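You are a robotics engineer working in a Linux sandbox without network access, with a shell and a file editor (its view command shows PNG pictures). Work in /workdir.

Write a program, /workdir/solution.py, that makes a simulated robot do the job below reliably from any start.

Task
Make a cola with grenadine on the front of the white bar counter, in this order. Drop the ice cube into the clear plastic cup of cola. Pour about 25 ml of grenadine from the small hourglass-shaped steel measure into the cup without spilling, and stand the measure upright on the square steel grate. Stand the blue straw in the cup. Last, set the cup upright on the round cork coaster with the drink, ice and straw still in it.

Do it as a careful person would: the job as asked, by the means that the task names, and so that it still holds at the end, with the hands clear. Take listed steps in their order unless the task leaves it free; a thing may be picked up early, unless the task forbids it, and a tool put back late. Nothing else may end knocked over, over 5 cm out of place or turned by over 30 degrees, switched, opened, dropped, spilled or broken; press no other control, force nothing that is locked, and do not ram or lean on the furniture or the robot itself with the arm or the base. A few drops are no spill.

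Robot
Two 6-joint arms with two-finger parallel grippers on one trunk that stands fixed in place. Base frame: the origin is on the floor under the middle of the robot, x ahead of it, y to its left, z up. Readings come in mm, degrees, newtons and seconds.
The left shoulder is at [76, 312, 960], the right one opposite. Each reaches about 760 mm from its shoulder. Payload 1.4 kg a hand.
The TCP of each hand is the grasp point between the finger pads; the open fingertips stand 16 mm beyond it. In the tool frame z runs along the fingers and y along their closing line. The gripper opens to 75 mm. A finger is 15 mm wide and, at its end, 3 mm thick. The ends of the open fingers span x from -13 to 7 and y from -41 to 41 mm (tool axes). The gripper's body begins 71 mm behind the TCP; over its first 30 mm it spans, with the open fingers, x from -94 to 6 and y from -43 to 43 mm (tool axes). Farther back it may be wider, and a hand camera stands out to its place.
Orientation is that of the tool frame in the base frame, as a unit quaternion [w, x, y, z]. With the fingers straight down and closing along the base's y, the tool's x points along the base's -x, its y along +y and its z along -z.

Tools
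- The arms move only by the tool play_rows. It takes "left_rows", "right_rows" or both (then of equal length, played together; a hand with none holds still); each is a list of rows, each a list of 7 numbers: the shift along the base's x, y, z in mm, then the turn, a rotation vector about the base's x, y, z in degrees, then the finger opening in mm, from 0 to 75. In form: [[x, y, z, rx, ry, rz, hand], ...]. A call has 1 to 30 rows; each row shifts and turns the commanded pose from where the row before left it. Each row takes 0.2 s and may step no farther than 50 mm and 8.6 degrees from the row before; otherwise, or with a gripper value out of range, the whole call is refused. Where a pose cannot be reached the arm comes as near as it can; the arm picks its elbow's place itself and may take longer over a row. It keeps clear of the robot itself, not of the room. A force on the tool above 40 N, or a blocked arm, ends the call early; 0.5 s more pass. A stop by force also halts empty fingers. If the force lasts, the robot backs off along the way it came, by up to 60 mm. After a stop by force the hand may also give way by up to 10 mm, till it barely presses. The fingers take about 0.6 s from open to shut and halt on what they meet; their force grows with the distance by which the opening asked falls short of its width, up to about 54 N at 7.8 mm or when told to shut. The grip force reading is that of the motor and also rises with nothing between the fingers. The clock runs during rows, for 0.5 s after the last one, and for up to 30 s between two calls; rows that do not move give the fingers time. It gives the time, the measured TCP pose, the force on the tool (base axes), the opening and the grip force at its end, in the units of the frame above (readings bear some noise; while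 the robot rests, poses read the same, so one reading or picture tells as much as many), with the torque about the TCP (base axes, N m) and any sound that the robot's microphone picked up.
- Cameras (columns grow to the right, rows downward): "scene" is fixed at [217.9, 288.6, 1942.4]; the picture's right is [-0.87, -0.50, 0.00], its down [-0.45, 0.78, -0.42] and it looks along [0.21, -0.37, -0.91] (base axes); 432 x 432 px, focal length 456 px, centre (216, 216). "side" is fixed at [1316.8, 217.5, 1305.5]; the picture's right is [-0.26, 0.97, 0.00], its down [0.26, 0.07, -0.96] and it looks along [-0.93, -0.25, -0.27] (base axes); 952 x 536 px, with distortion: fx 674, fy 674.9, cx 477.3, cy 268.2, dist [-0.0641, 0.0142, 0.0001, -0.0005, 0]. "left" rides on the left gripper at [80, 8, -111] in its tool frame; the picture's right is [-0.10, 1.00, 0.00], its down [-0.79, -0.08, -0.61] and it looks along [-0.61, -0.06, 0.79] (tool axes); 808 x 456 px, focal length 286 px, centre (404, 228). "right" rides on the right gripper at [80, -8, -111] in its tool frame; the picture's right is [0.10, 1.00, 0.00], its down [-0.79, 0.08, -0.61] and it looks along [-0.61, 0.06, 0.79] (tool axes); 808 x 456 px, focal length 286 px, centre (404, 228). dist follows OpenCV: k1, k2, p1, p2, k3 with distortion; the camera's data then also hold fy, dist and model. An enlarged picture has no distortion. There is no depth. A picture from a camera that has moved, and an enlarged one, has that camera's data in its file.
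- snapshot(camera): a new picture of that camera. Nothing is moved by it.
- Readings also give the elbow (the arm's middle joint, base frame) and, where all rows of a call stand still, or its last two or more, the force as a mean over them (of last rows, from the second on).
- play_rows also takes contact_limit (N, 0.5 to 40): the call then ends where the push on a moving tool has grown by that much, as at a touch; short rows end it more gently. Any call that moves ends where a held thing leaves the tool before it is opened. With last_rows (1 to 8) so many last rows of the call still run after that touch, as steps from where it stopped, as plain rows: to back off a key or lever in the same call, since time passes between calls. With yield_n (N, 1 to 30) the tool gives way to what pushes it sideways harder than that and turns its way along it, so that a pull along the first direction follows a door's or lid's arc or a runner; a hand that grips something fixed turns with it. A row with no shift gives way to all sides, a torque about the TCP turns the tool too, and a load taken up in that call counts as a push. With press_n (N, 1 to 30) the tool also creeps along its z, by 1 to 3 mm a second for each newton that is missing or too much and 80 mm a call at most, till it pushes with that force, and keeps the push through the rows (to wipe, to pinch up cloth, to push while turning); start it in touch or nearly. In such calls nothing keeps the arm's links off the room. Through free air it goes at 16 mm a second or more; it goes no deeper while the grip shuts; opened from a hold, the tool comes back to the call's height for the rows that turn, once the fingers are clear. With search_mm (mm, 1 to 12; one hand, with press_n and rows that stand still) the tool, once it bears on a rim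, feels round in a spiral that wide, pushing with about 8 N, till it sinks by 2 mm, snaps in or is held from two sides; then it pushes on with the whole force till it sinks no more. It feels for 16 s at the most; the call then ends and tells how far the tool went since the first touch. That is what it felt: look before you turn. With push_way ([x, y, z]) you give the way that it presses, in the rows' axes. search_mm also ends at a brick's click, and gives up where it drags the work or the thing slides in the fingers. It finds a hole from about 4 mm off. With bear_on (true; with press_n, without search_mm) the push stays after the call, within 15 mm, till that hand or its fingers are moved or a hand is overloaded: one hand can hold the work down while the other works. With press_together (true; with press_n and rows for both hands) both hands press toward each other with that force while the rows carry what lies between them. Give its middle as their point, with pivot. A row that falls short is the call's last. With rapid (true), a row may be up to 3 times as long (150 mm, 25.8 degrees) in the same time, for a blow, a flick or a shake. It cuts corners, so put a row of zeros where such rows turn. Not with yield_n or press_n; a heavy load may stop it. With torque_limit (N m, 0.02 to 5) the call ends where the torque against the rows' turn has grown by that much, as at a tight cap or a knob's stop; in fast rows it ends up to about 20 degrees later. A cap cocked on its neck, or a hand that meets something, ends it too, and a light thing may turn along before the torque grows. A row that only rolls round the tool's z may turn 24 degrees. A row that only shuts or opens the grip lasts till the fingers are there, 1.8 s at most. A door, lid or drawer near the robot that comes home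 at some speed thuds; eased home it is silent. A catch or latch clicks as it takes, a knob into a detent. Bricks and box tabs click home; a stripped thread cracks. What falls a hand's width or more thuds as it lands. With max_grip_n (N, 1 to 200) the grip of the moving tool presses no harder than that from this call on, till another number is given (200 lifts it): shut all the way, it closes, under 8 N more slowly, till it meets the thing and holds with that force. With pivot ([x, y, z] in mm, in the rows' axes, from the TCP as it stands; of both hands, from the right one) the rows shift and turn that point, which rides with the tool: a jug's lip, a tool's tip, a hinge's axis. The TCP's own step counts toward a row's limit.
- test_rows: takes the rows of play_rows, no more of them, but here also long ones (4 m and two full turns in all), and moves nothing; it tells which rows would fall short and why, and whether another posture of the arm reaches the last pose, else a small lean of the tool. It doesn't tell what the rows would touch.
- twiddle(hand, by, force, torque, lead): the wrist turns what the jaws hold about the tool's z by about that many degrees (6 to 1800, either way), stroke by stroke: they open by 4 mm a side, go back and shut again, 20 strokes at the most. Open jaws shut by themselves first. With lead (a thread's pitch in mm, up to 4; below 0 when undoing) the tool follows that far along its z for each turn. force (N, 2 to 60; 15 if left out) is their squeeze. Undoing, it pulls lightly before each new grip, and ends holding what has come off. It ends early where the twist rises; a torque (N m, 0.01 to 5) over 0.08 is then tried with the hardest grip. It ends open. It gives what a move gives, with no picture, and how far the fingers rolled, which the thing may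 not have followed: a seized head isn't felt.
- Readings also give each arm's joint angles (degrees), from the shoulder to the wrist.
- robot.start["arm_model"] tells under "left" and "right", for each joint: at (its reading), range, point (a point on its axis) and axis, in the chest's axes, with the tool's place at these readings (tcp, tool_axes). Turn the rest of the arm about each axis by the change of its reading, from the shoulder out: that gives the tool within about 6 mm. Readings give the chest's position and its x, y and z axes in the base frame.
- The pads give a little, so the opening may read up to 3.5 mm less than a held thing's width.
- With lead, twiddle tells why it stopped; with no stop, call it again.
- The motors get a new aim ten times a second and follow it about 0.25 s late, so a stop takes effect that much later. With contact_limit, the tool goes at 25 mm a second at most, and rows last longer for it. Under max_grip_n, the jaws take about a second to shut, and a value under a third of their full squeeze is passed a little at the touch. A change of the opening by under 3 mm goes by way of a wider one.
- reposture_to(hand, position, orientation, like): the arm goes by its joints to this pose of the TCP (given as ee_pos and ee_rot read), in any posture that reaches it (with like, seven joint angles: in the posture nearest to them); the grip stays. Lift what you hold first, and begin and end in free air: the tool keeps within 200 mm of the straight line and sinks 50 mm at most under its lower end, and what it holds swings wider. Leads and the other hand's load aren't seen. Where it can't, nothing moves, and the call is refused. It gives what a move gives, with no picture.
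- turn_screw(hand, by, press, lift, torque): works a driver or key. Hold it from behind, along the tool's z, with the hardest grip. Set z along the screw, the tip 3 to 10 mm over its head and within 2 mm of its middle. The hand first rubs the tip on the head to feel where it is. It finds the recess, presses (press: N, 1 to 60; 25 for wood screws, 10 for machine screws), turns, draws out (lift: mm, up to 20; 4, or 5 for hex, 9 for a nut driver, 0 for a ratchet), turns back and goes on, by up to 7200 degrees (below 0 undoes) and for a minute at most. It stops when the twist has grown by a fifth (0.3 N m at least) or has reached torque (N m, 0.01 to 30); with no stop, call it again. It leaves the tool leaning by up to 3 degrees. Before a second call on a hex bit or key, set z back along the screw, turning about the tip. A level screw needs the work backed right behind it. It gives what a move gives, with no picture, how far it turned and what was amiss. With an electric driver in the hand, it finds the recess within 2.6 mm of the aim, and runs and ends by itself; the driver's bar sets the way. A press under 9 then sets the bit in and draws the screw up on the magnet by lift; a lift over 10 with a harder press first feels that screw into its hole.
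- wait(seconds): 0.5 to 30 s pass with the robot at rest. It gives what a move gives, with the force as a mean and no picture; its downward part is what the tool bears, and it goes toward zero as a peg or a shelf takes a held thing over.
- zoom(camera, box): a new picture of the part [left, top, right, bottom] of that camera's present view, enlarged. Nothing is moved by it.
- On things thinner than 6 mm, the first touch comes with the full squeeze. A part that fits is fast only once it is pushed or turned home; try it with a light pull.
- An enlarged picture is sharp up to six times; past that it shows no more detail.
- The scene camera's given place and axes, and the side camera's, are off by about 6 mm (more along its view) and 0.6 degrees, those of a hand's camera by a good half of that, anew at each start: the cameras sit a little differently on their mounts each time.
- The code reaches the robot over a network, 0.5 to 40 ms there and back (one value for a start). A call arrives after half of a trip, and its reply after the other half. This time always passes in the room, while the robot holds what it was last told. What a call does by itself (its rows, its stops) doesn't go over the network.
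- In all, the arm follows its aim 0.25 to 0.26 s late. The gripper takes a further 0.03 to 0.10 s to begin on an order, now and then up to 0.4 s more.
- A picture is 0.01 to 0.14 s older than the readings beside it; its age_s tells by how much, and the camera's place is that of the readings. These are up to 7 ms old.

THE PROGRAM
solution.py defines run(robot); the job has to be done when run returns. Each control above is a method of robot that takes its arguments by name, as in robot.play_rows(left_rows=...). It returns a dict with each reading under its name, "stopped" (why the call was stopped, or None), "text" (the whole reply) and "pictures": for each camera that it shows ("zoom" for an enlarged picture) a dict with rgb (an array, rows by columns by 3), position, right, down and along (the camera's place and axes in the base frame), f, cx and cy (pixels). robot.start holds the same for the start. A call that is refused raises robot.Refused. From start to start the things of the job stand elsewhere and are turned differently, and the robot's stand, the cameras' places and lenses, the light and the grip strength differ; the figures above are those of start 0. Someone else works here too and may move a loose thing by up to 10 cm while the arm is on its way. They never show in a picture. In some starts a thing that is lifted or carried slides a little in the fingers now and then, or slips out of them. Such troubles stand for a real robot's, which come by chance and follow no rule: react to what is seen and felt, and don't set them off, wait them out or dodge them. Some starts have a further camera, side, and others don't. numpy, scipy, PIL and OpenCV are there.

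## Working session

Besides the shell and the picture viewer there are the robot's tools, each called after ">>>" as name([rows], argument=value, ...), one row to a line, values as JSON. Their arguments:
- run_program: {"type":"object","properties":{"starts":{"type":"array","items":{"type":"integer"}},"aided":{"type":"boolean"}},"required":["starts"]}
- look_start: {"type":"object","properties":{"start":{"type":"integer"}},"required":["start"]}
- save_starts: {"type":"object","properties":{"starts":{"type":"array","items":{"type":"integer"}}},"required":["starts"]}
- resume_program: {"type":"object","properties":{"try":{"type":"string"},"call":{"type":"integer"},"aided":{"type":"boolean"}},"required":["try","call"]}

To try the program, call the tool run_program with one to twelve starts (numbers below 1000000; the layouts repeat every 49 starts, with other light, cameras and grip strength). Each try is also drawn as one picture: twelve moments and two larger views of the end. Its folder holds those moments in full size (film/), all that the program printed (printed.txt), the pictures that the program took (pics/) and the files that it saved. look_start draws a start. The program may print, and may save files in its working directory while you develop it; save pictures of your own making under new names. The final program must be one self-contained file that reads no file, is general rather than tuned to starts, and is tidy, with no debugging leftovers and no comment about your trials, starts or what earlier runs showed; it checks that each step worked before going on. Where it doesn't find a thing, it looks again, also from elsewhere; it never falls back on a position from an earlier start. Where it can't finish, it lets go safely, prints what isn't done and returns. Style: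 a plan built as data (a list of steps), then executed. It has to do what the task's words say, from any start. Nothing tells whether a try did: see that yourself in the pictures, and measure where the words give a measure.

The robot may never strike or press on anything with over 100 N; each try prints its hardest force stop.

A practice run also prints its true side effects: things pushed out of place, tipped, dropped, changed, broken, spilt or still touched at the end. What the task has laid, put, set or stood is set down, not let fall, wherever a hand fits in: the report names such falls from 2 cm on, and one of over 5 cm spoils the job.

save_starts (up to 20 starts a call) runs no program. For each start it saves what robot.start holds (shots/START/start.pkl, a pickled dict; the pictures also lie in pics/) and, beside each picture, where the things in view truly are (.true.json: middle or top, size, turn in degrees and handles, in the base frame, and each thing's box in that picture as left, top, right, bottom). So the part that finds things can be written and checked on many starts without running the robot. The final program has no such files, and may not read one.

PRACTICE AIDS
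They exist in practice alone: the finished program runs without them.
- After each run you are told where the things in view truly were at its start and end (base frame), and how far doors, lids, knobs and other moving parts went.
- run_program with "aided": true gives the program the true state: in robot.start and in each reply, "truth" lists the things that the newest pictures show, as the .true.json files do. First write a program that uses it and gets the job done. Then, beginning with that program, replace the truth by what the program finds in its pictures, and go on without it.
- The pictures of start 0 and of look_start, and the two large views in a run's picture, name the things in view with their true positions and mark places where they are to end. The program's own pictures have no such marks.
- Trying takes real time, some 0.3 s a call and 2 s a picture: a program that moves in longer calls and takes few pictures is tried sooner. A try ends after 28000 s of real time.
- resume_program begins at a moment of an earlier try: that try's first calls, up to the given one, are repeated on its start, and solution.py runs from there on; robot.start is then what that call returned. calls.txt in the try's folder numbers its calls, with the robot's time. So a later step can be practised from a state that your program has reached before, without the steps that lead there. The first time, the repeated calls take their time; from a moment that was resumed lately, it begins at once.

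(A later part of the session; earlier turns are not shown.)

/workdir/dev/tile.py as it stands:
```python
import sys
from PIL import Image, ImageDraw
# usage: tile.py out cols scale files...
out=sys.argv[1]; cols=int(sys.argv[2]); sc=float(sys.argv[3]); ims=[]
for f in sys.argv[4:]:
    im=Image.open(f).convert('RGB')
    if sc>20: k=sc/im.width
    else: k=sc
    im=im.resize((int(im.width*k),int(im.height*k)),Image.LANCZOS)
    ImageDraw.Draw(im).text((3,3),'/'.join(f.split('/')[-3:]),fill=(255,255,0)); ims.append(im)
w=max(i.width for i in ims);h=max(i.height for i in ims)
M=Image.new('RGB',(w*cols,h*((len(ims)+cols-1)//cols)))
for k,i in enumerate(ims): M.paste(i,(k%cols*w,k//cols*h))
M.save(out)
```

```bash
cd /workdir/dev; cat p6_ways.py; echo -------; cat dbg.py; echo ------; cat x1.py; echo -----; cat x6.py; echo ----; cat lib.py; cat ed.py
```

```text
# ------------------------------------------------------------------ grasps

@dataclass(frozen=True)
class Grasp:
    """How a thing is picked up."""
    shape: Shape
    tools: np.ndarray       # tool poses in the thing's frame,
    costs: np.ndarray       # and how much each is disliked
    opening: float
    force: float
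    widths: tuple           # between which the fingers come to rest on it
    slack: tuple = ()       # how far it may slide and turn in them, where the hand's camera can tell

    def holds(self, width):
        return self.widths[0] < width < self.widths[1]


def fingertips(opening, section=0):
    """Corners of both fingers at their ends, or at a section farther back."""
    return np.vstack([finger(opening, side)[4 * section:4 * section + 4] for side in (1, -1)])


def ice_grasp(opening=54):
    """By two sides, with the fingertips low and past its middle."""
    pitch, low = grid((30, 33, 36, 40, 46, 54, 62, 72, 82), (3, 8))
    tools = pointing(0, pitch)
    tools[:, :3, 3] = vectors(-8 * np.cos(np.radians(pitch)), 0,
                              low - apply(tools, fingertips(opening))[..., Z].min(1))
    return Grasp(ICE, tools, 0.1 * np.abs(pitch - 66) + 0.6 * (low - 3), opening, 15, (18, 39))


def measure_grasp():
    """Across its mouth, from the side, and as deep in the fingers as the arm's reach allows."""
    pitch, depth = grid((17, 20, 23, 26, 30, 36, 44), (1, 0.5, 0))
    tools = shift(MEASURE_HEIGHT * UP) @ pointing(0, pitch) @ shift(vectors(14 + 5 * depth, 0, 6 + 10 * depth))
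    costs = 0.1 * np.abs(pitch - 25) + 8 * (1 - depth)
    return Grasp(MEASURE, tools, costs, OPEN, FULL_SQUEEZE, (25, 48), (3, 1, 3, 7, 7, 0))


def straw_grasp(opening=36):
    """Near one end, with the fingertips on the counter."""
    pitch, along = grid((50, 58, 66, 74, 82, 90), (-62, -50, 50, 62))
    tools = pointing(0, pitch)
    tools[:, :3, 3] = vectors(along - 13 * np.cos(np.radians(pitch)), 0,
                              0.3 - apply(tools, fingertips(opening))[..., Z].min(1))
    costs = 0.25 * (90 - pitch) + 0.1 * (62 - np.abs(along))
    return Grasp(STRAW, tools, costs, opening, 15, (2, 10))


def cup_grasp():
    """By its wall, with one finger inside."""
    pitch, side = grid((32, 40, 50, 60, 70, 80), (1, -1))
    tools = shift(vectors(-2, side * (CUP_WALL - 1), CUP_HEIGHT - 8)) @ about(X, -5 * side) @ pointing(0, pitch)
    return Grasp(CUP, tools, 0.2 * np.abs(pitch - 70), 34, 40, (0.5, 16), (3, 3, 4, 3, 3, 0))


ICE_GRASP, MEASURE_GRASP, STRAW_GRASP, CUP_GRASP = ice_grasp(), measure_grasp(), straw_grasp(), cup_grasp()


# -------------------------------------------------------------------- ways

# The pour: the measure's tilt, and its lip's place past the cup's middle and over its rim. What
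# runs down the measure's outside while it is steep drips into the cup.
POUR = np.array([(0, 10, 104), (13, 10, 101), (26, 10, 96), (40, 6, 82), (54, -1, 58), (62, -5, 46), (80, -12, 33)])
DOSE, DOSE_TILT, ML_PER_DEGREE = 25.0, 68.0, 0.4
DRAW_PRESS = 14.0       # how far below its way the hand is told to go while it draws the ice cube


@dataclass
class Way:
    """True joint angles for each pose of a move, and how much it is disliked."""
    cost: float
    joints: np.ndarray


def best_way(arm, tools, costs, opening, things, held=None, hold=None, rises=()):
    """The best of some sequences of tool poses, or None. It begins with its first pose raised."""
    joints = arm.chain.solve(tools)
    joints = np.concatenate([raised(joints[:, :1], np.array(rises, float)), joints], 1)
    room = arm.room(joints).min(1)
    joints, room, costs = joints[room > 1], room[room > 1], np.broadcast_to(costs, room.shape)[room > 1]
    costs = (costs + np.maximum(0, 12 - room) + np.abs(joints[:, -1, 4:] - (90, 0)) @ (0.03, 0.02)
             + 0.01 * np.minimum(length(joints[:, 0] - arm.joints), 60))
    order, way = np.argsort(costs), Way(np.inf, None)
    for first in range(0, len(order), 20):
        batch = order[first:first + 20]
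        if way.cost < costs[batch[0]] + 1:
            break
        path = np.linspace(joints[batch, :-1], joints[batch, 1:], 4)
        gaps = arm.clearance(path, things, opening, held, hold).min((0, 2))
        totals = np.where(gaps > 2, costs[batch] + np.maximum(0, 12 - gaps) ** 2 / 4, np.inf)
        if totals.min() < way.cost:
            way = Way(totals.min(), joints[batch[np.argmin(totals)]])
    return way if np.isfinite(way.cost) else None


class Planner(Bar):
    """Works out where the arms have to go. A hold is a thing's pose in the tool frame."""

    def __init__(self, robot):
        super().__init__(robot)
        self.tilt = DOSE_TILT           # at which the pour ends
        self.ice_spot = np.zeros(2)     # from the cup's middle

    def way_to_pick(self, arm, grasp, tool):
        shape = grasp.shape
        turn, skew = grid(range(0, 360, shape.symmetry or 10), range(-35, 36, 7) if shape is ICE else [0])
        tools = (self.things[shape] @ about(Z, turn + skew) @ tool)[:, None] @ shift(vectors(0, 0, (-55, -32, -14, 0)))
        return best_way(arm, tools, 0.012 * skew ** 2, grasp.opening, self.things, rises=(20,))

    def way_to_draw_ice(self, arm, opening):
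        """The lower fingertip hooks over the cube's far edge and slides it nearer. The steeper it is, the better."""
        ranges = np.array([(-40, 40), (15, 45), (-112, 112), (15, 22), (-60, 60), (30, 125)])
        heading, pitch, roll, past, aside, far = np.random.default_rng(0).uniform(*ranges.T, (60000, 6)).T
        cube, others = place(self.things[ICE]), self.without(ICE)
        facing = about(Z, bearing(cube - arm.chain.root) + heading)
        tools = facing @ pointing(0, pitch) @ about(Z, roll)
        corners = apply(tools, np.where(tools[:, Z, Y, None, None] < 0, finger(opening, 1)[:8], finger(opening, -1)[:8]))
        tip, lowest = corners[:, :4].mean(1), corners[:, :4, Z].min(1)
        slope = (corners[:, 4:, Z].min(1) - lowest) / 12
        tools[:, :3, 3] = cube + past[:, None] * facing[:, :3, X] + vectors(*-tip.T[:2], ICE.height - 4 - lowest)
        chosen = (slope > 0.07) & (arm.room(arm.chain.solve(tools)) > 1)
        tools, facing, slope, past, aside, far = (part[chosen] for part in (tools, facing, slope, past, aside, far))
        pulls = apply(facing @ about(Z, aside), vectors((0, 1, 2, 3), 0, 0) / -3) * far[:, None, None]
        gaps = np.min([shape.distance(apply(np.linalg.inv(pose), cube + pulls)) for shape, pose in others.items()], 0)
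        left = length((cube + pulls[:, -1] - arm.chain.root)[:, :2])
        costs = (1 / (slope + 0.03) + 0.08 * (22 - past) ** 2 + 0.1 * np.abs(aside) + 0.02 * far + 0.03 * opening
                 + 0.12 * np.maximum(0, left - 570) + np.maximum(0, 60 - gaps[:, -1]) ** 2 / 80)
        clear = gaps.min(1) > 25
        higher = {shape: shift(0.6 * DRAW_PRESS * UP) @ pose for shape, pose in others.items()}
        return best_way(arm, (shift(pulls) @ tools[:, None])[clear], costs[clear], opening, higher, rises=(20,))

    def way_to_drop_ice(self, arm, hold):
        heading, pitch, depth = grid(range(-45, 46, 15), (28, 35, 45, 55, 65, 75), (0, 8, 16, 24))
        cup = place(self.things[CUP])
        tools = pointing(bearing(cup - arm.chain.root) + heading, pitch)
        tools[:, :3, 3] = cup + vectors(0, 0, CUP_HEIGHT - depth) - apply(tools @ hold, 12 * UP[None])[:, 0]
        sequence = shift(vectors(0, 0, (depth[:, None] + 36) * (1, 0.5, 0))) @ tools[:, None]
        return best_way(arm, sequence, 0.3 * (24 - depth), 38, self.without(ICE), ICE, hold)

    def way_to_pour(self, arm, hold):
        """The lip is kept away from the fingers as far as the arm's reach allows."""
        tilts = np.linspace(0, self.tilt, 6)
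        past, over = (np.interp(tilts, POUR[:, 0], POUR[:, column]) for column in (1, 2))
        heading, aside = grid(range(-60, 61, 8), (0, -15, 15, -28, 28, -38, 38, -48, 48, -58, 58, -68, 68))
        cup = place(self.things[CUP])
        toward = (bearing(cup - arm.chain.root) + heading + aside)[:, None]
        facing = bearing(np.linalg.inv(hold)[:3, Z])
        measures = (shift(cup) @ about(Z, toward) @ shift(vectors(past, 0, CUP_HEIGHT + over)) @ about(Y, tilts)
                    @ shift((-MEASURE_RIM, 0, -MEASURE_HEIGHT)) @ about(Z, -aside - facing)[:, None])
        return best_way(arm, measures @ np.linalg.inv(hold), 10 * (np.abs(aside) / 48) ** 3, 2 * MEASURE_RIM,
                        self.without(MEASURE), MEASURE, hold)

    def way_to_stand(self, arm, hold, grasp, spots, costs):
        """Stand a thing on one of these spots. If it has to lean a little, it rights itself when let go."""
        for lean in (0, 6, 12):
            index, turn, toward = grid(range(len(spots)), range(0, 360, 10), range(0, 360, 60) if lean else [0])
            index, leaning = index.astype(int), about(Z, toward) @ about(Y, lean) @ about(Z, -toward)
            tools = shift(spots[index]) @ about(Z, turn) @ leaning @ np.linalg.inv(hold)
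            way = best_way(arm, tools[:, None], costs[index] + 2 * lean, grasp.opening,
                           self.without(grasp.shape), rises=(32, 15))
            if way:
                return way
        return None

    def way_to_grate(self, arm, hold):
        offsets = vectors(*grid(*[(0, -16, 16, -32, 32)] * 2), 0)
        spots = apply(self.things[GRATE], offsets + GRATE.height * UP)
        return self.way_to_stand(arm, hold, MEASURE_GRASP, spots, 0.01 * length(offsets) ** 2)

    def way_to_coaster(self, arm, hold):
        spots = place(self.things[COASTER])[None] + COASTER.height * UP
        return self.way_to_stand(arm, hold, CUP_GRASP, spots, np.zeros(1))

    def way_to_counter(self, arm, hold, grasp):
        """To a free spot among the other things, if possible one that both arms can reach."""
        others = self.without(grasp.shape)
        corners = np.array([place(pose) for pose in self.things.values()])
        shares = np.random.default_rng(0).dirichlet(np.full(len(corners), 0.4), 400)
        spots = shares @ corners * (1, 1, 0) + COUNTER * UP
        gaps = np.min([shape.distance(apply(np.linalg.inv(pose), spots)) for shape, pose in others.items()], 0)
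        far = np.max([length(spots - one.chain.root) for one in self.arms], 0)
        costs = 0.3 * np.maximum(0, 90 - gaps) + 0.1 * np.maximum(0, far - 560) + 1000 * (gaps < 45)
        fallback = None
        for index in np.argsort(costs)[:12]:
            ways = {one: self.way_to_stand(one, hold, grasp, spots[[index]], costs[[index]]) for one in self.arms}
            if all(ways.values()):
                return ways[arm]
            fallback = fallback or ways[arm]
        return fallback

    def way_to_insert(self, arm, hold):
        """The straw enters by the middle of the mouth and goes down near the wall, beside the ice."""
        spot, twist, roll = grid(range(0, 360, 30), (0, -35, 35, -65, 65), range(0, 360, 15))
        cup = place(self.things[CUP])
        foot = cup + apply(about(Z, spot), np.array([[21.0, 0, 4]]))[:, 0]
        axis = cup + apply(about(Z, spot + twist), np.array([[27.0, 0, CUP_HEIGHT]]))[:, 0] - foot
        end = -np.sign(np.linalg.inv(hold)[X, 3])
        lean = np.degrees(np.arctan2(length(axis[:, :2]), axis[:, Z]))
        straws = (shift(foot) @ about(Z, bearing(axis)) @ about(Y, lean) @ about(Z, roll) @ about(Y, 90 * end)
                  @ shift((-end * STRAW_LENGTH / 2, 0, -STRAW_WIDTH / 2)))
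        offsets = (cup - foot)[:, None] * vectors((1, 1, 0, 0), (1, 1, 0, 0), 0) + vectors(0, 0, (105, 68, 38, 0))
        sequence = shift(offsets) @ (straws @ np.linalg.inv(hold))[:, None]
        costs = 0.02 * np.abs(twist) + 2 * np.maximum(0, 25 - length((foot - cup)[:, :2] - self.ice_spot))
        return best_way(arm, sequence, costs, 24, self.without(STRAW))

    def choose(self, grasp, way, later=None):
        """The arm and the tool pose that best suit the picking, the way, and if possible a later way; or None."""
        best, least = None, np.inf
        for index in np.argsort(grasp.costs):
            tool, hold = grasp.tools[index], np.linalg.inv(grasp.tools[index])
            for arm in self.arms:
                if grasp.costs[index] + 4 < least and (pick := self.way_to_pick(arm, grasp, tool)):
                    cost = grasp.costs[index] + pick.cost
                    if cost + 2 < least and (move := way(arm, hold)):
                        after = later and later(arm, hold)
                        cost += move.cost + (after.cost if after else 25 if later else 0)
                        if cost < least:
                            best, least = (arm, tool), cost
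        return best

    def choose_draw(self):
        """The arm and the opening with which to draw the ice cube nearer; None if it is better taken where it lies."""
        picks = (self.way_to_pick(arm, ICE_GRASP, tool) for arm in self.arms for tool in ICE_GRASP.tools)
        least = min((way.cost for way in picks if way), default=np.inf)
        if least < 10:
            return None
        draws = {choice: way.cost for choice in itertools.product(self.arms, (0, OPEN))
                 if (way := self.way_to_draw_ice(*choice)) and way.cost < least + 10}
        return min(draws, key=draws.get, default=None)
-------


# ======== dev instrumentation (not part of the final program)
import resource, faulthandler, pickle, time, traceback, io, sys
np.set_printoptions(precision=1, suppress=True, linewidth=200)
_N = {'ice cube': ICE, 'clear plastic cup': CUP, 'spirit measure': MEASURE, 'drip tray grate': GRATE, 'paper straw': STRAW, 'coaster': COASTER}
class Keep:
    def append(s, x):
        with open('keep.pkl', 'ab') as f: pickle.dump(x, f)
class D:
    truth = {}; t = 0; bar = None; n = 0; side = False; robot = None; keep = Keep(); told = {}; sidepic = None; moves = []; resume = None; calibrated = False; W = None; log = open('log.txt', 'w')
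faulthandler.enable(D.log)
def say(*a): print(f'[{D.t:.0f}]', *a, file=D.log, flush=True)
def tell(*a): say(*a); print(f'[{D.t:.0f}]', *a)
class Proxy:
    def __init__(s, r): s._r = r; s.start = r.start; s.Refused = r.Refused; s.calls = 0; s._note(r.start)
    def _note(s, r):
        D.t = r.get('time', D.t)
        for t in r.get('truth') or []:
            k = _N.get(t['name'])
            if not k: continue
            D.truth[k] = t; old = D.told.setdefault(k, t)
            held = D.bar and any(a.held is k or (a.held is CUP and k in (ICE, STRAW)) for a in D.bar.arms)
            if held or (k is ICE and D.bar and ICE not in D.bar.loose): D.told[k] = t
            elif length(np.subtract(t['centre'], old['centre'])) > 2.5:
                say('  MOVED', k.name, np.subtract(t['centre'], old['centre']), 'tilt', t.get('tilt'), 'hands', [int(length(place(a.tool) - old['centre'])) for a in D.bar.arms] if D.bar else '', 'call', s.calls); D.told[k] = t
        for k, v in r.items():
            if 'out of reach' in k or 'sound' in k or 'heard' in k or 'micro' in k: say('  reply', k[:40], str(v)[:150])
        if r.get('stopped'): tell('  STOPPED', r['stopped'])
        return r
    def __getattr__(s, name):
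        f = getattr(s._r, name)
        def g(**k): s.calls += 1; return s._note(f(**k))
        return g
def rel(k):
    "true centre of k in the frame the program uses"
    t = D.truth.get(k)
    if not t: return None
    c = np.array(t['centre'])
    return c + (np.r_[np.r_[c[:2] - D.W[0], 1] @ D.W[1], 0] if D.W else 0)
def align():
    ks = [k for k in D.bar.things if k in D.truth and k is not STRAW and length(place(D.bar.things[k])[:2] - D.truth[k]['centre'][:2]) < 15]
    if len(ks) < 3: return
    A = np.array([[*D.truth[k]['centre'][:2], 1] for k in ks]); B = np.array([place(D.bar.things[k])[:2] for k in ks]) - A[:, :2]
    m = A[:, :2].mean(0); D.W = m, np.linalg.lstsq(np.vstack([np.c_[A[:, :2] - m, A[:, 2]], [[40, 0, 0], [0, 40, 0]]]), np.vstack([B, np.zeros((2, 2))]), rcond=None)[0]
def centre(k, pose): return apply(pose, UP[None] * k.height / 2)[0]
def err(k, pose):
    if k not in D.truth: return k.name
    ax = X if k is STRAW else Z
    return f"{k.name} est-true {centre(k, pose) - rel(k)} tilt {np.degrees(np.arccos(min(1, abs(pose[Z, ax])))):.0f}/{D.truth[k].get('tilt')}"
def savepic(tag, view, marks=()):
    im = view.rgb.copy()
    for k, p in marks:
        for u in np.nan_to_num(view.project(apply(p, k.outline(view, p)[0])))[::2]: cv2.circle(im, (int(u[0] + .5), int(u[1] + .5)), 0 if len(im) < 440 else 1, (0, 255, 0), -1)
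    D.n += 1; cv2.imwrite(f'd{D.n:03d}_{tag}.jpg', im[..., ::-1]); return D.n
def keep(tag, v, **more):
    th = dict(D.bar.things)
    for a in D.bar.arms:
        if a.held: th[a.held] = a.tool @ a.hold
    D.keep.append(dict(tag=tag, t=D.t, n=D.n, rgb=v.rgb, focal=v.focal, centre=v.centre, pose=v.pose, free=v.free, things={k.name: p for k, p in th.items()}, truth={k.name: {**D.truth[k], 'rel': rel(k)} for k in D.truth}, **more))
def side(tag, point, half=110):
    if not D.side or not D.sidepic: return
    p = D.sidepic; v = View(p, camera_pose(p)); h = half * v.focal / length(point - place(v.pose))
    u = np.clip(v.project(np.array(point)[None])[0], (1.8 * h, h), np.array(p['rgb'].shape[1::-1]) - (1.8 * h, h))
    z = D.robot.zoom(camera='side', box=[int(u[0] - 1.77 * h), int(u[1] - h), int(u[0] + 1.77 * h), int(u[1] + h)])['pictures']['zoom']
    savepic('side_' + tag, View(z, camera_pose(z))); D.keep.append(dict(tag='side_' + tag, t=D.t, pic=z, truth={k.name: t for k, t in D.truth.items()}))
def wrap(owner, name):
    def deco(f):
        old = owner[name] if isinstance(owner, dict) else getattr(owner, name)
        new = lambda *a, **k: f(old, *a, **k)
        owner.__setitem__(name, new) if isinstance(owner, dict) else setattr(owner, name, new)
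    return deco
@wrap(Bar, '__init__')
def _(old, s, r): old(s, r); D.bar = s; D.sidepic = r.start['pictures'].get('side')
@wrap(Bar, 'sight')
def _(old, s, arm, view, *a):
    t0 = arm.tool; view.score = 0; n = len(arm.model.sightings); old(s, arm, view, *a)
    if D.calibrated:
        say('sight %.2f' % view.score, *(('chi %.1f' % length(arm.model.misfits[-1]), difference(arm.tool, t0)[:3]) if len(arm.model.sightings) > n else ()))
        keep('hand', view, side=arm.side, tool=arm.tool, held=arm.held and arm.held.name)
@wrap(Bar, 'close_up')
def _(old, s, *a): v = old(s, *a); keep('scene', v); return v
@wrap(Bar, 'mosaic')
def _(old, s):
    v = old(s); say('mosaic')
    if D.calibrated: keep('mosaic', v); savepic('mosaic', v)
    return v
_infind = []
@wrap(TopView, 'match')
def _(old, s, *a): _infind.append(1); r = old(s, *a); _infind.pop(); return r
@wrap(Bar, 'spot')
def _(old, s, top, shape, *a):
    r = old(s, top, shape, *a); say('find %.2f' % r[1], err(shape, r[0])); return r
@wrap(globals(), 'fit')
def _(old, views, shape, pose, *a, **k):
    r = old(views, shape, pose, *a, **k)
    if not _infind and shape not in (TIPS, Drink.LIP): say('held' if k.get('pivot') is not None else 'fit', 'scene' if views[0].rgb.shape[1] == 432 else 'hand', '%.2f' % r[1], difference(r[0], pose), err(shape, r[0]), 'pic', [savepic('fit', v, [(shape, r[0])]) for v in views])
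    return r
@wrap(Arm, 'steer')
def _(old, s, w, **k):
    pre = dict(q0=s.reading, lead0=s.lead, droop=s.droop); old(s, w, **k)
    D.moves.append(dict(**pre, side=s.side, held=s.held and s.held.name, goal=s.model.readings(w), cmd=s.nominal.solve(s.aim), q=s.reading, err=difference(s.tool, s.chain.tool(w[-1])), t=D.t, **k))
@wrap(Arm, 'settle')
def _(old, s, joints, *a):
    c = D.robot.calls; e0 = place(s.tool) - place(s.chain.tool(joints)); old(s, joints, *a); e = place(s.tool) - place(s.chain.tool(joints))
    say('settle', e0, '->', e, D.robot.calls - c)
@wrap(Arm, 'lower')
def _(old, s, joints, **k):
    c = D.robot.calls; h = old(s, joints, **k); say('lower', difference(s.tool, s.chain.tool(joints)), D.robot.calls - c, 'z', D.truth.get(s.held, {}).get('foot_top_z')); return h
@wrap(Arm, 'grip')
def _(old, s, opening, *a):
    t0 = s.tool; h = s.held
    if opening == 0: side('pre', place(s.tool))
    old(s, opening, *a); say('grip', opening, s.side, s.width, 'tcp', place(s.tool), 'shifted', difference(s.tool, t0)[:3], 'q', np.round(s.reading))
@wrap(Bartender, 'pick')
def _(old, s, g, arm, tool):
    say('pick', g.shape.name, arm.side, 'pitch %.0f' % np.degrees(np.arcsin(-tool[2, 2])), place(tool)); old(s, g, arm, tool); side('held', place(arm.tool) - 20 * UP); say('picked call', D.robot.calls, err(arm.held, arm.tool @ arm.hold))
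@wrap(Bartender, 'release')
def _(old, s, arm, *a):
    k = arm.held; side('release', place(arm.tool) - 40 * UP); say('release w', arm.width, err(k, arm.tool @ arm.hold), 'z', D.truth.get(k, {}).get('foot_top_z')); old(s, arm, *a); say('released', D.truth.get(k))
class Pk(pickle.Pickler):
    def persistent_id(s, o):
        if o is D.robot: return 'robot'
        if isinstance(o, (Shape, Grasp)): return next(k for k, v in globals().items() if v is o)
        if isinstance(o, type) and o.__name__ in globals() and globals()[o.__name__] is o and o.__module__ == Bar.__module__: return o.__name__
class Upk(pickle.Unpickler):
    def persistent_load(s, k): return D.robot if k == 'robot' else globals()[k]
def checkpoint(name):
    for v in (D.bar.overview, D.bar.landmarks.scene): v._fields = {}; v.__dict__.pop('logs', None)
    Pk(open(f'state_{name}.pkl', 'wb')).dump((D.bar, D.W, D.sidepic, D.robot.calls)); say('CHECKPOINT', name, 'call', D.robot.calls)
@wrap(globals(), 'carry_out')
def _(old, bar, step):
    i = PLAN.index(step)
    if i > 2: checkpoint(i)
    t0 = time.time(); r = old(bar, step); say('==', step.words, r, 'real %.0f' % (time.time() - t0))
    if i == 2:
        D.calibrated = True; align()
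        for a in bar.arms: say('cal', a.side, a.model.values[:6], a.model.values[12:18], 'chi', length(a.model.misfits))
    if i in (3, 4, 6, 7) and CUP in bar.things: side('cup', place(bar.things[CUP]) + (41 if i < 6 else 70) * UP, 55 if i < 6 else 90)
    return r
@wrap(Setback, '__init__')
def _(old, s, *a): say('SETBACK', *a); old(s, *a)
_run = run
def _resumed(bar, i):
    for step in PLAN[i:]:
        if not carry_out(bar, step): return
def run(robot):
    D.robot = Proxy(robot); t0 = time.time()
    try:
        if D.resume:
            D.bar, D.W, D.sidepic, D.robot.calls = Upk(open(D.resume[0], 'rb')).load(); D.calibrated = True; _resumed(D.bar, D.resume[1])
        else: _run(D.robot)
    except Exception: traceback.print_exc(file=sys.stdout)
    tell('calls', D.robot.calls, 'real %.0f' % (time.time() - t0), 'cpu %.0f' % time.process_time(), 'MB', resource.getrusage(0).ru_maxrss // 1024)
    pickle.dump(D.moves, open('moves.pkl', 'wb'))
------
D.side = True
@wrap(Bartender, 'bring')
def _(old, s, g, *a):
    r = old(s, g, *a); checkpoint('bring_' + g.shape.name.split()[0] + '_' + a[0].name); say('brought', err(g.shape, r[0].tool @ r[0].hold), 'cost %.1f' % r[1].cost); return r
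@wrap(Arm, 'follow')
def _(old, s, path, pace):
    old(s, path, pace)
    if getattr(D, 'drawing', 0) and pace == GENTLE: side('draw', place(s.tool), 80); say('draw tool', place(s.tool), 'ice', rel(ICE))
    if pace == (7, 2.4): side('pour', place(D.bar.things[CUP]) + 80 * UP, 100); savepic('pour', s.look()); tell('pour', err(MEASURE, s.tool @ s.hold), s.width)
@wrap(Drink, 'level')
def _(old, s): r = old(s); say('level', r, 'pic', savepic('drink', s.view)); return r
@wrap(Drink, 'ice')
def _(old, s): r = old(s); say('ice', r, np.subtract(D.truth[ICE]['centre'], D.truth[CUP]['centre']) if D.truth else ''); return r
@wrap(Drink, 'straw')
def _(old, s): r = old(s); say('straw %.2f' % s.straw_score, r is not None and err(STRAW, r), 'pic', savepic('drink', s.view, [] if r is None else [(STRAW, r)])); return r
@wrap(Bartender, 'draw_ice')
def _(old, s, arm, opening):
    c0 = np.array(D.truth[ICE]['centre']) if D.truth else 0; say('draw', arm.side, opening); D.drawing = True; old(s, arm, opening); D.drawing = False; tell('drawn', D.truth and (D.truth[ICE]['centre'] - c0, D.truth[ICE]), err(ICE, s.things[ICE]))
-----
D.dropped = set(); D.rows = {}
@wrap(Arm, 'play')
def _(old, s, aims, **k):
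    h = s.held
    if h not in (ICE, STRAW) or k or h in D.dropped: return old(s, aims, **k)
    n = D.rows.setdefault(h, int(abs(D.robot.start['left_ee_pos'][0] * 977 + (h is ICE) * 5)) % 14 + 7)
    if n >= len(aims): D.rows[h] = n - len(aims); return old(s, aims, **k)
    D.dropped.add(h)
    if n: old(s, aims[:n])
    tell('TEST DROP', h.name, place(s.tool)); s.opening = s.width + 8; old(s, aims[n:n + 1]); s.opening = 0
    return old(s, np.array([aims[n]] * 4))
----
import glob,pickle,time,sys
for _f in sorted(glob.glob('/workdir/dev/p[0-9]_*.py')): exec(compile(open(_f).read(),_f,'exec'))
np.set_printoptions(precision=2,suppress=True,linewidth=200)
NAMES={ICE:'ice cube',CUP:'clear plastic cup',MEASURE:'spirit measure',GRATE:'drip tray grate',STRAW:'paper straw',COASTER:'coaster'}
def mosaics():
    for d,rgb,f,c,M,th in pickle.load(open('/workdir/dev/mos.pkl','rb')):
        yield d,View(dict(rgb=rgb,f=f,cx=c[0]+.5,cy=c[1]+.5),M),th
def draw(v,shape,pose,im=None,col=(0,255,0)):
    im=v.rgb.copy() if im is None else im
    for u in np.nan_to_num(v.project(apply(pose,shape.outline(v,pose)[0]))): cv2.circle(im,(int(round(u[0])),int(round(u[1]))),0,col,-1)
    return im
def sheet(ims,cols,f='/workdir/dev/a.png'):
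    ims=list(ims); h=max(i.shape[0] for i in ims); w=max(i.shape[1] for i in ims)
    ims=[np.pad(i,((0,h-i.shape[0]),(0,w-i.shape[1]),(0,0))) for i in ims]; ims+=[ims[0]*0]*(-len(ims)%cols)
    cv2.imwrite(f,np.vstack([np.hstack(ims[i:i+cols]) for i in range(0,len(ims),cols)])[...,::-1])
def kept(path):
    f=open(path,'rb'); out=[]
    while f.peek(1):
        x=pickle.load(f); out+=x if isinstance(x,list) else [x]
    return out
def mosaics2():
    for d,rgb,f,c,M,th in pickle.load(open('/workdir/dev/mos2.pkl','rb')):
        yield d,View(dict(rgb=rgb,f=f,cx=c[0]+.5,cy=c[1]+.5),M),th
def true_things(th):
    return {s: shift((*th[n]['centre'][:2],COUNTER))@about(Z,th[n]['yaw']) for s,n in NAMES.items()}
def sub(f, a, b):
    s=open(f).read(); assert s.count(a)==1,(f,a,s.count(a)); open(f,'w').write(s.replace(a,b))
def between(f, a, b, new):
    s=open(f).read(); i=s.index(a); j=s.index(b,i); open(f,'w').write(s[:i]+new+s[j:])
```

```bash
cd /workdir; ls runs | tail -45 | tr '\n' ' '; echo; grep -h "^\[[0-9]*\] straw " runs/02[67]*/log.txt | head -0; for d in runs/019* runs/026* runs/027*; do echo "$d: $(grep '^\[[0-9]*\] straw ' $d/log.txt | awk '{printf "%s(%s,%s) ", $3, $4, $NF}')"; done; du -sh runs; df -h /workdir | tail -1
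```

```text
018_start303 018_start304 018_start305 018_start306 018_start307 018_start308 018_start309 018_start310 018_start311 019_start354 019_start356 019_start359 019_start367 019_start376 019_start381 019_start382 019_start384 019_start389 019_start391 020_start356 021_start356 022_start356 023_start356 024_start356 025_start356 026_start401 026_start403 026_start406 026_start407 026_start422 026_start423 026_start430 026_start433 026_start435 026_start438 027_start441 027_start444 027_start445 027_start458 027_start459 027_start461 027_start463 027_start467 027_start477 027_start485 
runs/019_start354: 0.98(straw,77) 0.98(straw,80) 0.86(straw,97) 
runs/019_start356: 
runs/019_start359: 0.95(straw,97) 0.95(straw,100) 0.96(straw,117) 
runs/019_start367: 0.98(straw,82) 0.97(straw,85) 0.98(straw,102) 
runs/019_start376: 0.96(straw,87) 0.96(straw,90) 0.98(straw,107) 
runs/019_start381: 0.97(straw,69) 0.97(straw,72) 0.96(straw,89) 
runs/019_start382: 0.99(straw,76) 0.99(straw,79) 0.96(straw,96) 
runs/019_start384: 0.75(straw,60) 0.91(straw,63) 0.97(straw,80) 
runs/019_start389: 0.98(straw,84) 0.98(straw,87) 0.95(straw,104) 
runs/019_start391: 0.94(straw,67) 0.94(straw,70) 0.98(straw,87) 
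runs/026_start401: 0.93(straw,61) 0.93(straw,64) 0.98(straw,81) 
runs/026_start403: 0.97(straw,81) 0.97(straw,84) 0.97(straw,101) 
runs/026_start406: 0.96(straw,61) 0.95(straw,64) 0.95(straw,81) 
runs/026_start407: 0.96(straw,77) 0.96(straw,80) 0.95(straw,97) 
runs/026_start422: 0.95(straw,75) 0.95(straw,78) 0.98(straw,95) 
runs/026_start423: 0.98(straw,72) 0.98(straw,75) 0.93(straw,92) 
runs/026_start430: 0.96(straw,69) 0.96(straw,72) 0.98(straw,89) 
runs/026_start433: 0.94(straw,59) 0.93(straw,62) 0.99(straw,79) 
runs/026_start435: 0.96(straw,74) 0.96(straw,77) 0.97(straw,94) 
runs/026_start438: 0.95(straw,64) 0.95(straw,67) 0.94(straw,84) 
runs/027_start441: 0.35(False,80) 0.94(straw,98) 0.94(straw,101) 0.96(straw,118) 
runs/027_start444: 0.80(straw,77) 0.78(straw,80) 0.21(False,97) 0.96(straw,113) 
runs/027_start445: 
runs/027_start458: 0.31(False,87) 0.88(straw,105) 0.88(straw,108) 0.97(straw,125) 
runs/027_start459: 0.53(straw,105) 0.53(straw,108) 0.56(straw,125) 
runs/027_start461: 0.58(straw,87) 0.60(straw,90) 0.66(straw,107) 
runs/027_start463: 0.15(False,79) 0.95(straw,95) 0.95(straw,98) 0.97(straw,115) 
runs/027_start467: 0.68(straw,112) 0.66(straw,115) 0.78(straw,132) 
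runs/027_start477: 0.43(False,76) 0.96(straw,92) 0.96(straw,95) 0.96(straw,112) 
runs/027_start485: 0.25(False,63) 0.94(straw,79) 0.94(straw,82) 0.94(straw,99) 
15G	runs
/dev/vda        252G   17G   65G  21% /
```

```bash
cd /workdir; for s in 459 485; do echo == $s; grep -v "sight\|settle\|fit \|CHECK" runs/027_start$s/log.txt | cut -c1-200 | sed -n 10,90p; done
```

```text
== 459
[84] == calibrate the arms True real 117
[84] cal left [-0.6 -0.2  0.6  3.  -1.3 -1.5] [ 7.4 -0.7  3.8  0.1  0.5 -3.5] chi [2.3 3.3 3.9 4.  1.3]
[84] cal right [ 0.4 -0.5 -0.3 -0.9  1.  -3.6] [-8.5  2.6  3.2 -2.8 -1.9  2.6] chi [1.7 3.3 2.5 3.  1.1]
[84] level 14.25 pic 6
[84] pick ice cube left pitch 46 [-5.6  0.  19.4]
[100] grip 0 left 25.5 tcp [662.6 366.9 921.1] shifted [ 2.2 -0.3  1.2] q [-10.  51.  51.  33.  69. -24.]
[102] picked call 59 ice cube est-true [-0.6  1.5  0.6] tilt 0/1
[103] TEST DROP ice cube [646.6 363.  954.3]
[107] SETBACK the ice cube has slipped from the fingers
[114] mosaic
[114] find 0.83 coaster est-true [-0.3 -0.7  0. ] tilt 0/0
[114] find 0.66 cup est-true [-0.1  0.5 -0.5] tilt 0/0
[114] find 0.90 measure est-true [0.5 0.2 0. ] tilt 0/0
[114] find 0.75 grate est-true [0.4 0.8 0. ] tilt 0/0
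[114] find 0.95 straw est-true [-0.7 -1.2 -0.5] tilt 90/90
[114] level 14.0 pic 24
[114] ice (array([ -4., -14.]), np.float32(-225.0)) [185.  34. -29.]
[114] mosaic
[114] find 0.83 coaster est-true [-0.3 -0.7  0. ] tilt 0/0
[114] find 0.66 cup est-true [-0.   0.5 -0.5] tilt 0/0
[114] find 0.90 measure est-true [0.5 0.2 0. ] tilt 0/0
[114] find 0.75 grate est-true [0.4 0.8 0. ] tilt 0/0
[114] find 0.95 straw est-true [-0.7 -1.2 -0.5] tilt 90/90
[114] find 0.80 ice cube est-true [-0.8 -0.5  0. ] tilt 0/0
[114] pick ice cube left pitch 54 [-4.7  0.  20.1]
[130]   MOVED ice cube [-83.  -5.   0.] tilt 0 hands [95, 1071] call 103
[133] SETBACK the ice cube is not where it was
[139] mosaic
[139] find 0.82 coaster est-true [-0.6 -0.4  0. ] tilt 0/0
[139] find 0.67 cup est-true [-0.3  1.1 -0.5] tilt 0/0
[139] find 0.90 measure est-true [0.5 0.4 0. ] tilt 0/0
[139] find 0.75 grate est-true [0.4 0.9 0. ] tilt 0/0
[139] find 0.94 straw est-true [-1.1 -0.3 -0.5] tilt 90/90
[139] find 0.74 ice cube est-true [-0.7  0.9  0. ] tilt 0/0
[139] pick ice cube left pitch 72 [-2.5  0.  20.4]
[160] grip 0 left 25.5 tcp [566.  354.6 918.3] shifted [-0.2 -2.4 -3.6] q [ -6.  49.  48.  62.  84. -20.]
[162] picked call 141 ice cube est-true [2.2 1.  1.1] tilt 0/0
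[165] brought ice cube est-true [1.9 0.7 1. ] tilt 3/3 cost 7.0
[171] grip 38 left 37.7 tcp [466.1 327.6 980.3] shifted [-0.4 -0.4 -0. ] q [-4. 24. 75. 62. 91.  1.]
[176] level 18.25 pic 66
[176] ice (array([-2.,  2.]), np.float32(608.0)) [ -1.   0. -25.]
[176] == drop the ice cube into the cup True real 254
[176] pick measure left pitch 20 [ 4.7  0.  68.7]
[193] grip 0 left 40.2 tcp [586.9  48.1 968.4] shifted [-0.3 -0.1  0.2] q [ 22.  27. 100. -21.  74.  -5.]
[195] held hand 0.53 [ 0.1 -1.2 -0.1 -0.2  0.4  0. ] measure est-true [2.1 1.2 0.3] tilt 2/2 pic [78]
[195] picked call 168 measure est-true [2.1 1.2 0.3] tilt 2/1
[204] held hand 0.57 [ 2.2  0.8 -0.2  0.8 -1.5 -0. ] measure est-true [ 1.2  1.8 -0. ] tilt 2/1 pic [80]
[207] brought measure est-true [ 1.7  1.9 -0.4] tilt 0/2 cost 1.8
[217] pour measure est-true [ 1.4 -0.8  1. ] tilt 68/69 39.8
[237] level 30.0 pic 86
[237] == pour the grenadine into the cup True real 469
[255] held hand 0.58 [ 0.3 -1.9 -0.4 -1.5 -0.3  0. ] measure est-true [ 3.6 -0.2  2.5] tilt 1/2 pic [88]
[258] brought measure est-true [4.  0.4 1.9] tilt 1/2 cost 2.8
[267] lower [ 3.  -2.7  1.7 -1.1 -1.2 -0.2] 8 z [914.0, 1003.0]
[267] release w 39.8 measure est-true [3.7 0.9 1.5] tilt 2/1 z [914.0, 1003.0]
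[268] grip 75.0 left 74.8 tcp [ 649.2 -110.8  982.4] shifted [-0.9  0.5 -1.8] q [35. 60. 40.  5. 86. -1.]
[270] released {'name': 'spirit measure', 'centre': [650.0, -111.0, 958.0], 'size': [44.0, 42.0, 88.0], 'yaw': 35.0, 'tilt': 0, 'foot_top_z': [914.0, 1002.0]}
[278] == stand the measure on the grate True real 205
[278] ice (array([-2.,  4.]), np.float32(609.0)) [  1.   1. -21.]
[278] pick straw left pitch 74 [58.4  0.  17.6]
[295] lower [-0.1 -0.8 -0.1  0.1 -0.6 -0.1] 6 z None
[299]   MOVED straw [ 1. -3.  0.] tilt 90 hands [52, 1108] call 226
[299] grip 0 left 5.7 tcp [481.7 469.5 917.2] shifted [ 1.1 -0.6 -0.3] q [-22.  34.  74.  52.  85. -20.]
[301] picked call 228 straw est-true [1.  2.1 1.8] tilt 90/90
[303] TEST DROP straw [ 525.1  413.4 1066. ]
[305]   reply heard thud
[306] SETBACK the straw has slipped from the fingers
[312] mosaic
[312] find 0.82 coaster est-true [0.6 0.2 0. ] tilt 0/0
[312] find 0.66 cup est-true [ 0.5  2.5 -0.5] tilt 0/0
[312] straw 0.53 straw est-true [ -30.3 -106.    61.2] tilt 37/90 pic 105
[312] == stand the straw in the cup True real 107
[312] straw 0.53 straw est-true [ -30.3 -106.4   61.2] tilt 37/90 pic 108
[312] pick cup left pitch 69 [ -2.  -37.4  74. ]
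[329]   MOVED cup [ 1. -3.  1.] tilt 1 hands [57, 974] call 256
[329] grip 0 left 4.4 tcp [431.8 308.  973.4] shifted [1.7 0.7 0.2] q [ -2.  11.  93.  57.  76. -60.]
[331] held hand 0.73 [ 1.6 -4.1 -1.  -0.3 -0.9  0. ] cup est-true [ 0.8 -2.  -1. ] tilt 0/2 pic [116]
[331] picked call 259 cup est-true [ 0.8 -2.  -1. ] tilt 0/2
[337] held hand 0.74 [ 2.7 -3.6 -1.6 -0.5 -0.6  0. ] cup est-true [ 0.9 -0.7 -0.6] tilt 1/2 pic [118]
[339] brought cup est-true [ 1.8 -1.7  0.5] tilt 1/1 cost 0.2
[345] lower [ 0.9 -0.3  1.8 -0.1 -0.5 -0.1] 4 z [905.0, 990.0]
== 485
[80] == calibrate the arms True real 112
[80] cal left [-0.1  0.1 -0.7  0.9  1.5 -2.4] [ 2.7 -0.8  0.7 -0.7 -2.1  3.9] chi [2.1 1.6 0.7 1.5 1.7]
[80] cal right [ 0.4 -0.4 -1.6 -2.3  0.9  5.3] [-9.8  1.3 -0.1  1.  -0.2  3.2] chi [1.9 1.5 1.8 1.7 1.5]
[80] level 13.0 pic 6
[80] pick ice cube right pitch 46 [-5.6  0.  19.4]
[99] grip 0 right 25.5 tcp [461.9   8.8 918.8] shifted [ 0.3  0.3 -0.2] q [37. 26. 96. 17. 94. -0.]
[101] picked call 60 ice cube est-true [ 2.6 -1.5 -0.4] tilt 0/0
[103] TEST DROP ice cube [ 426.7  -35.7 1107.9]
[104]   reply heard thud
[107] SETBACK the ice cube has slipped from the fingers
[114] mosaic
[114] find 0.78 coaster est-true [ 0.4 -1.2  0. ] tilt 0/0
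[114] find 0.69 cup est-true [-0.6 -0.5 -0.5] tilt 0/0
[114] find 0.88 measure est-true [ 1.3 -1.   0. ] tilt 0/0
[114] find 0.70 grate est-true [-0.2 -0.7  0. ] tilt 0/0
[114] find 0.94 straw est-true [ 1.2 -2.  -0.5] tilt 90/90
[114] level 16.5 pic 21
[114] ice (array([14., -4.]), np.float32(-524.0)) [-111.  -48.  -29.]
[114] == drop the ice cube into the cup True real 76
[114] pick measure right pitch 26 [ 6.1  0.  63.9]
[130] grip 0 right 39.0 tcp [ 660.5 -187.8  964.7] shifted [1.1 0.2 0.2] q [10. 37. 82. -0. 90. -5.]
[132] held hand 0.54 [ 1.6  1.2 -0.7  0.8 -0.9 -0. ] measure est-true [ 2.4 -0.9 -1. ] tilt 1/1 pic [33]
[132] picked call 93 measure est-true [ 2.4 -0.9 -1. ] tilt 1/1
[139] held hand 0.56 [-0.   2.2 -0.6  2.  -0.2  0. ] measure est-true [ 0.2 -0.5  1. ] tilt 1/1 pic [35]
[142] brought measure est-true [ 0.1 -0.8  1.3] tilt 0/2 cost 19.5
[151] pour measure est-true [ 0.8 -2.7  1. ] tilt 68/69 38.7
[173] level 25.0 pic 41
[173] SETBACK it hasn't worked
[173] mosaic
[173] find 0.77 coaster est-true [-1.2 -0.8  0. ] tilt 0/0
[173] find 0.71 cup est-true [-2.   0.1 -0.5] tilt 0/0
[173] find 0.70 grate est-true [-2.  -0.5  0. ] tilt 0/0
[173] find 0.94 straw est-true [-0.6 -0.9 -0.5] tilt 90/90
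[173] level 27.0 pic 44
[173] == pour the grenadine into the cup True real 390
[180] held hand 0.50 [ 3.5  0.1 -1.1 -0.1 -2.8 -0. ] measure est-true [0.5 0.1 0.5] tilt 0/2 pic [46]
[183] brought measure est-true [-0.4 -0.9  0.6] tilt 0/2 cost 0.1
[188] lower [ 2.2 -0.7  0.8 -0.2 -0.8 -0.1] 4 z [914.0, 1003.0]
[188] release w 38.7 measure est-true [-0.6  0.1  0.7] tilt 1/1 z [914.0, 1003.0]
[189] grip 75.0 right 74.8 tcp [ 490.5 -388.8  980.2] shifted [0. 0. 0.] q [-12.   1. 126.  -6.  88.  -6.]
[191] released {'name': 'spirit measure', 'centre': [476.0, -390.0, 958.0], 'size': [44.0, 42.0, 88.0], 'yaw': -153.0, 'tilt': 0, 'foot_top_z': [914.0, 1002.0]}
[194] == stand the measure on the grate True real 49
[194] ice (array([14., -4.]), np.float32(-521.0)) [-111.  -48.  -29.]
[194] pick straw left pitch 74 [58.4  0.  17.6]
[210] lower [ 0.3  0.4 -0.3  0.1 -0.4 -0.1] 6 z None
[213] grip 0 left 6.1 tcp [492.9 275.3 917.2] shifted [ 1.6 -0.2 -0.1] q [ 3. 30. 81. 52. 90.  6.]
[216] picked call 154 straw est-true [ 1.1 -3.1  0.3] tilt 90/90
[217] TEST DROP straw [494.3 273.4 968.5]
[220] SETBACK the straw has slipped from the fingers
[226] mosaic
[226] find 0.78 coaster est-true [-2.4 -2.1  0. ] tilt 0/0
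[226] find 0.70 cup est-true [-2.8 -1.1 -0.5] tilt 0/0
[226] straw 0.25 False pic 63
[226] ice (array([14., -4.]), np.float32(-518.0)) [-111.  -48.  -29.]
[226] mosaic
[226] find 0.78 coaster est-true [-2.4 -2.1  0. ] tilt 0/0
[226] find 0.70 cup est-true [-2.8 -1.1 -0.5] tilt 0/0
[226] find 0.95 straw est-true [-0.8 -2.   0.5] tilt 90/90
[226] pick straw left pitch 74 [58.4  0.  17.6]
[244] lower [ 1.1 -0.5 -0.3 -0.3 -0.7 -0.1] 6 z None
[247] grip 0 left 5.9 tcp [493.2 271.1 916.8] shifted [ 1.2  0.  -0.5] q [ 4. 30. 81. 51. 90.  6.]
[249] picked call 199 straw est-true [-0.9 -3.   1.6] tilt 90/90
[254] brought straw est-true [-1.3 -1.6 -1. ] tilt 11/169 cost 0.7
[264] lower [-0.4 -0.3 -1.2 -0.6 -0.9  0. ] 5 z [904.0, 1053.0]
[264] release w 6.0 straw est-true [-1.3 -2.5 -1.6] tilt 10/170 z [904.0, 1053.0]
[265]   MOVED straw [ 21.  22. -12.] tilt 143 hands [60, 680] call 211
[265] grip 24 left 23.5 tcp [ 533.2  -10.  1034.8] shifted [-0.1 -0.3 -3.6] q [ 33.  22. 120. -60.  87.   2.]
[267] released {'name': 'paper straw', 'centre': [554.0, 7.0, 966.0], 'size': [7.0, 7.0, 150.0], 'yaw': -152.0, 'tilt': 143, 'foot_top_z': [903.0, 1029.0]}
[273] straw 0.94 straw est-true [-1.6 -2.9 -2.7] tilt 38/143 pic 79
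[273] == stand the straw in the cup True real 240
[273] straw 0.94 straw est-true [-1.4 -2.9 -2.6] tilt 38/143 pic 82
[273] pick cup right pitch 50 [-2.  37.4 74. ]
[290]   MOVED cup [2. 2. 1.] tilt 1 hands [682, 50] call 229
[290] grip 0 right 5.1 tcp [512.7  42.7 974.3] shifted [ 1.9 -0.1  1.5] q [ 37.  45.  50.  47.  92. -11.]
[292] held hand 0.69 [ 0.9  5.8  1.9  2.4  0.8 -0. ] cup est-true [ 0.  -2.1  0.5] tilt 3/2 pic [90]
[292] picked call 232 cup est-true [ 0.  -2.1  0.5] tilt 3/2
[297] held hand 0.64 [ 3.   4.2  1.5  1.8 -0.1 -0. ] cup est-true [-0.5 -3.4 -0.1] tilt 1/0 pic [92]
[300] brought cup est-true [-0.2 -2.9  0.7] tilt 0/0 cost 0.3
[306]   MOVED coaster [6. 1. 0.] tilt 0 hands [855, 84] call 242
[306] lower [ 4.8  0.7  1.6  0.2 -1.4 -0.2] 5 z [905.0, 991.0]
[306] release w 5.0 cup est-true [-0.5 -2.9  0.4] tilt 1/2 z [905.0, 991.0]
```

```bash
cd /workdir; rm -f a.png; python dev/tile.py a.png 4 400 runs/027_start459/d105* runs/027_start461/d087* runs/027_start467/d112* runs/027_start467/d132* runs/027_start444/d077* runs/019_start384/d060* runs/019_start354/d097* runs/027_start458/d105* runs/027_start485/d006* runs/027_start485/d021* runs/027_start485/d041* runs/027_start485/d044*; ls a.png dev/a.png
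```

```text
a.png
dev/a.png
```

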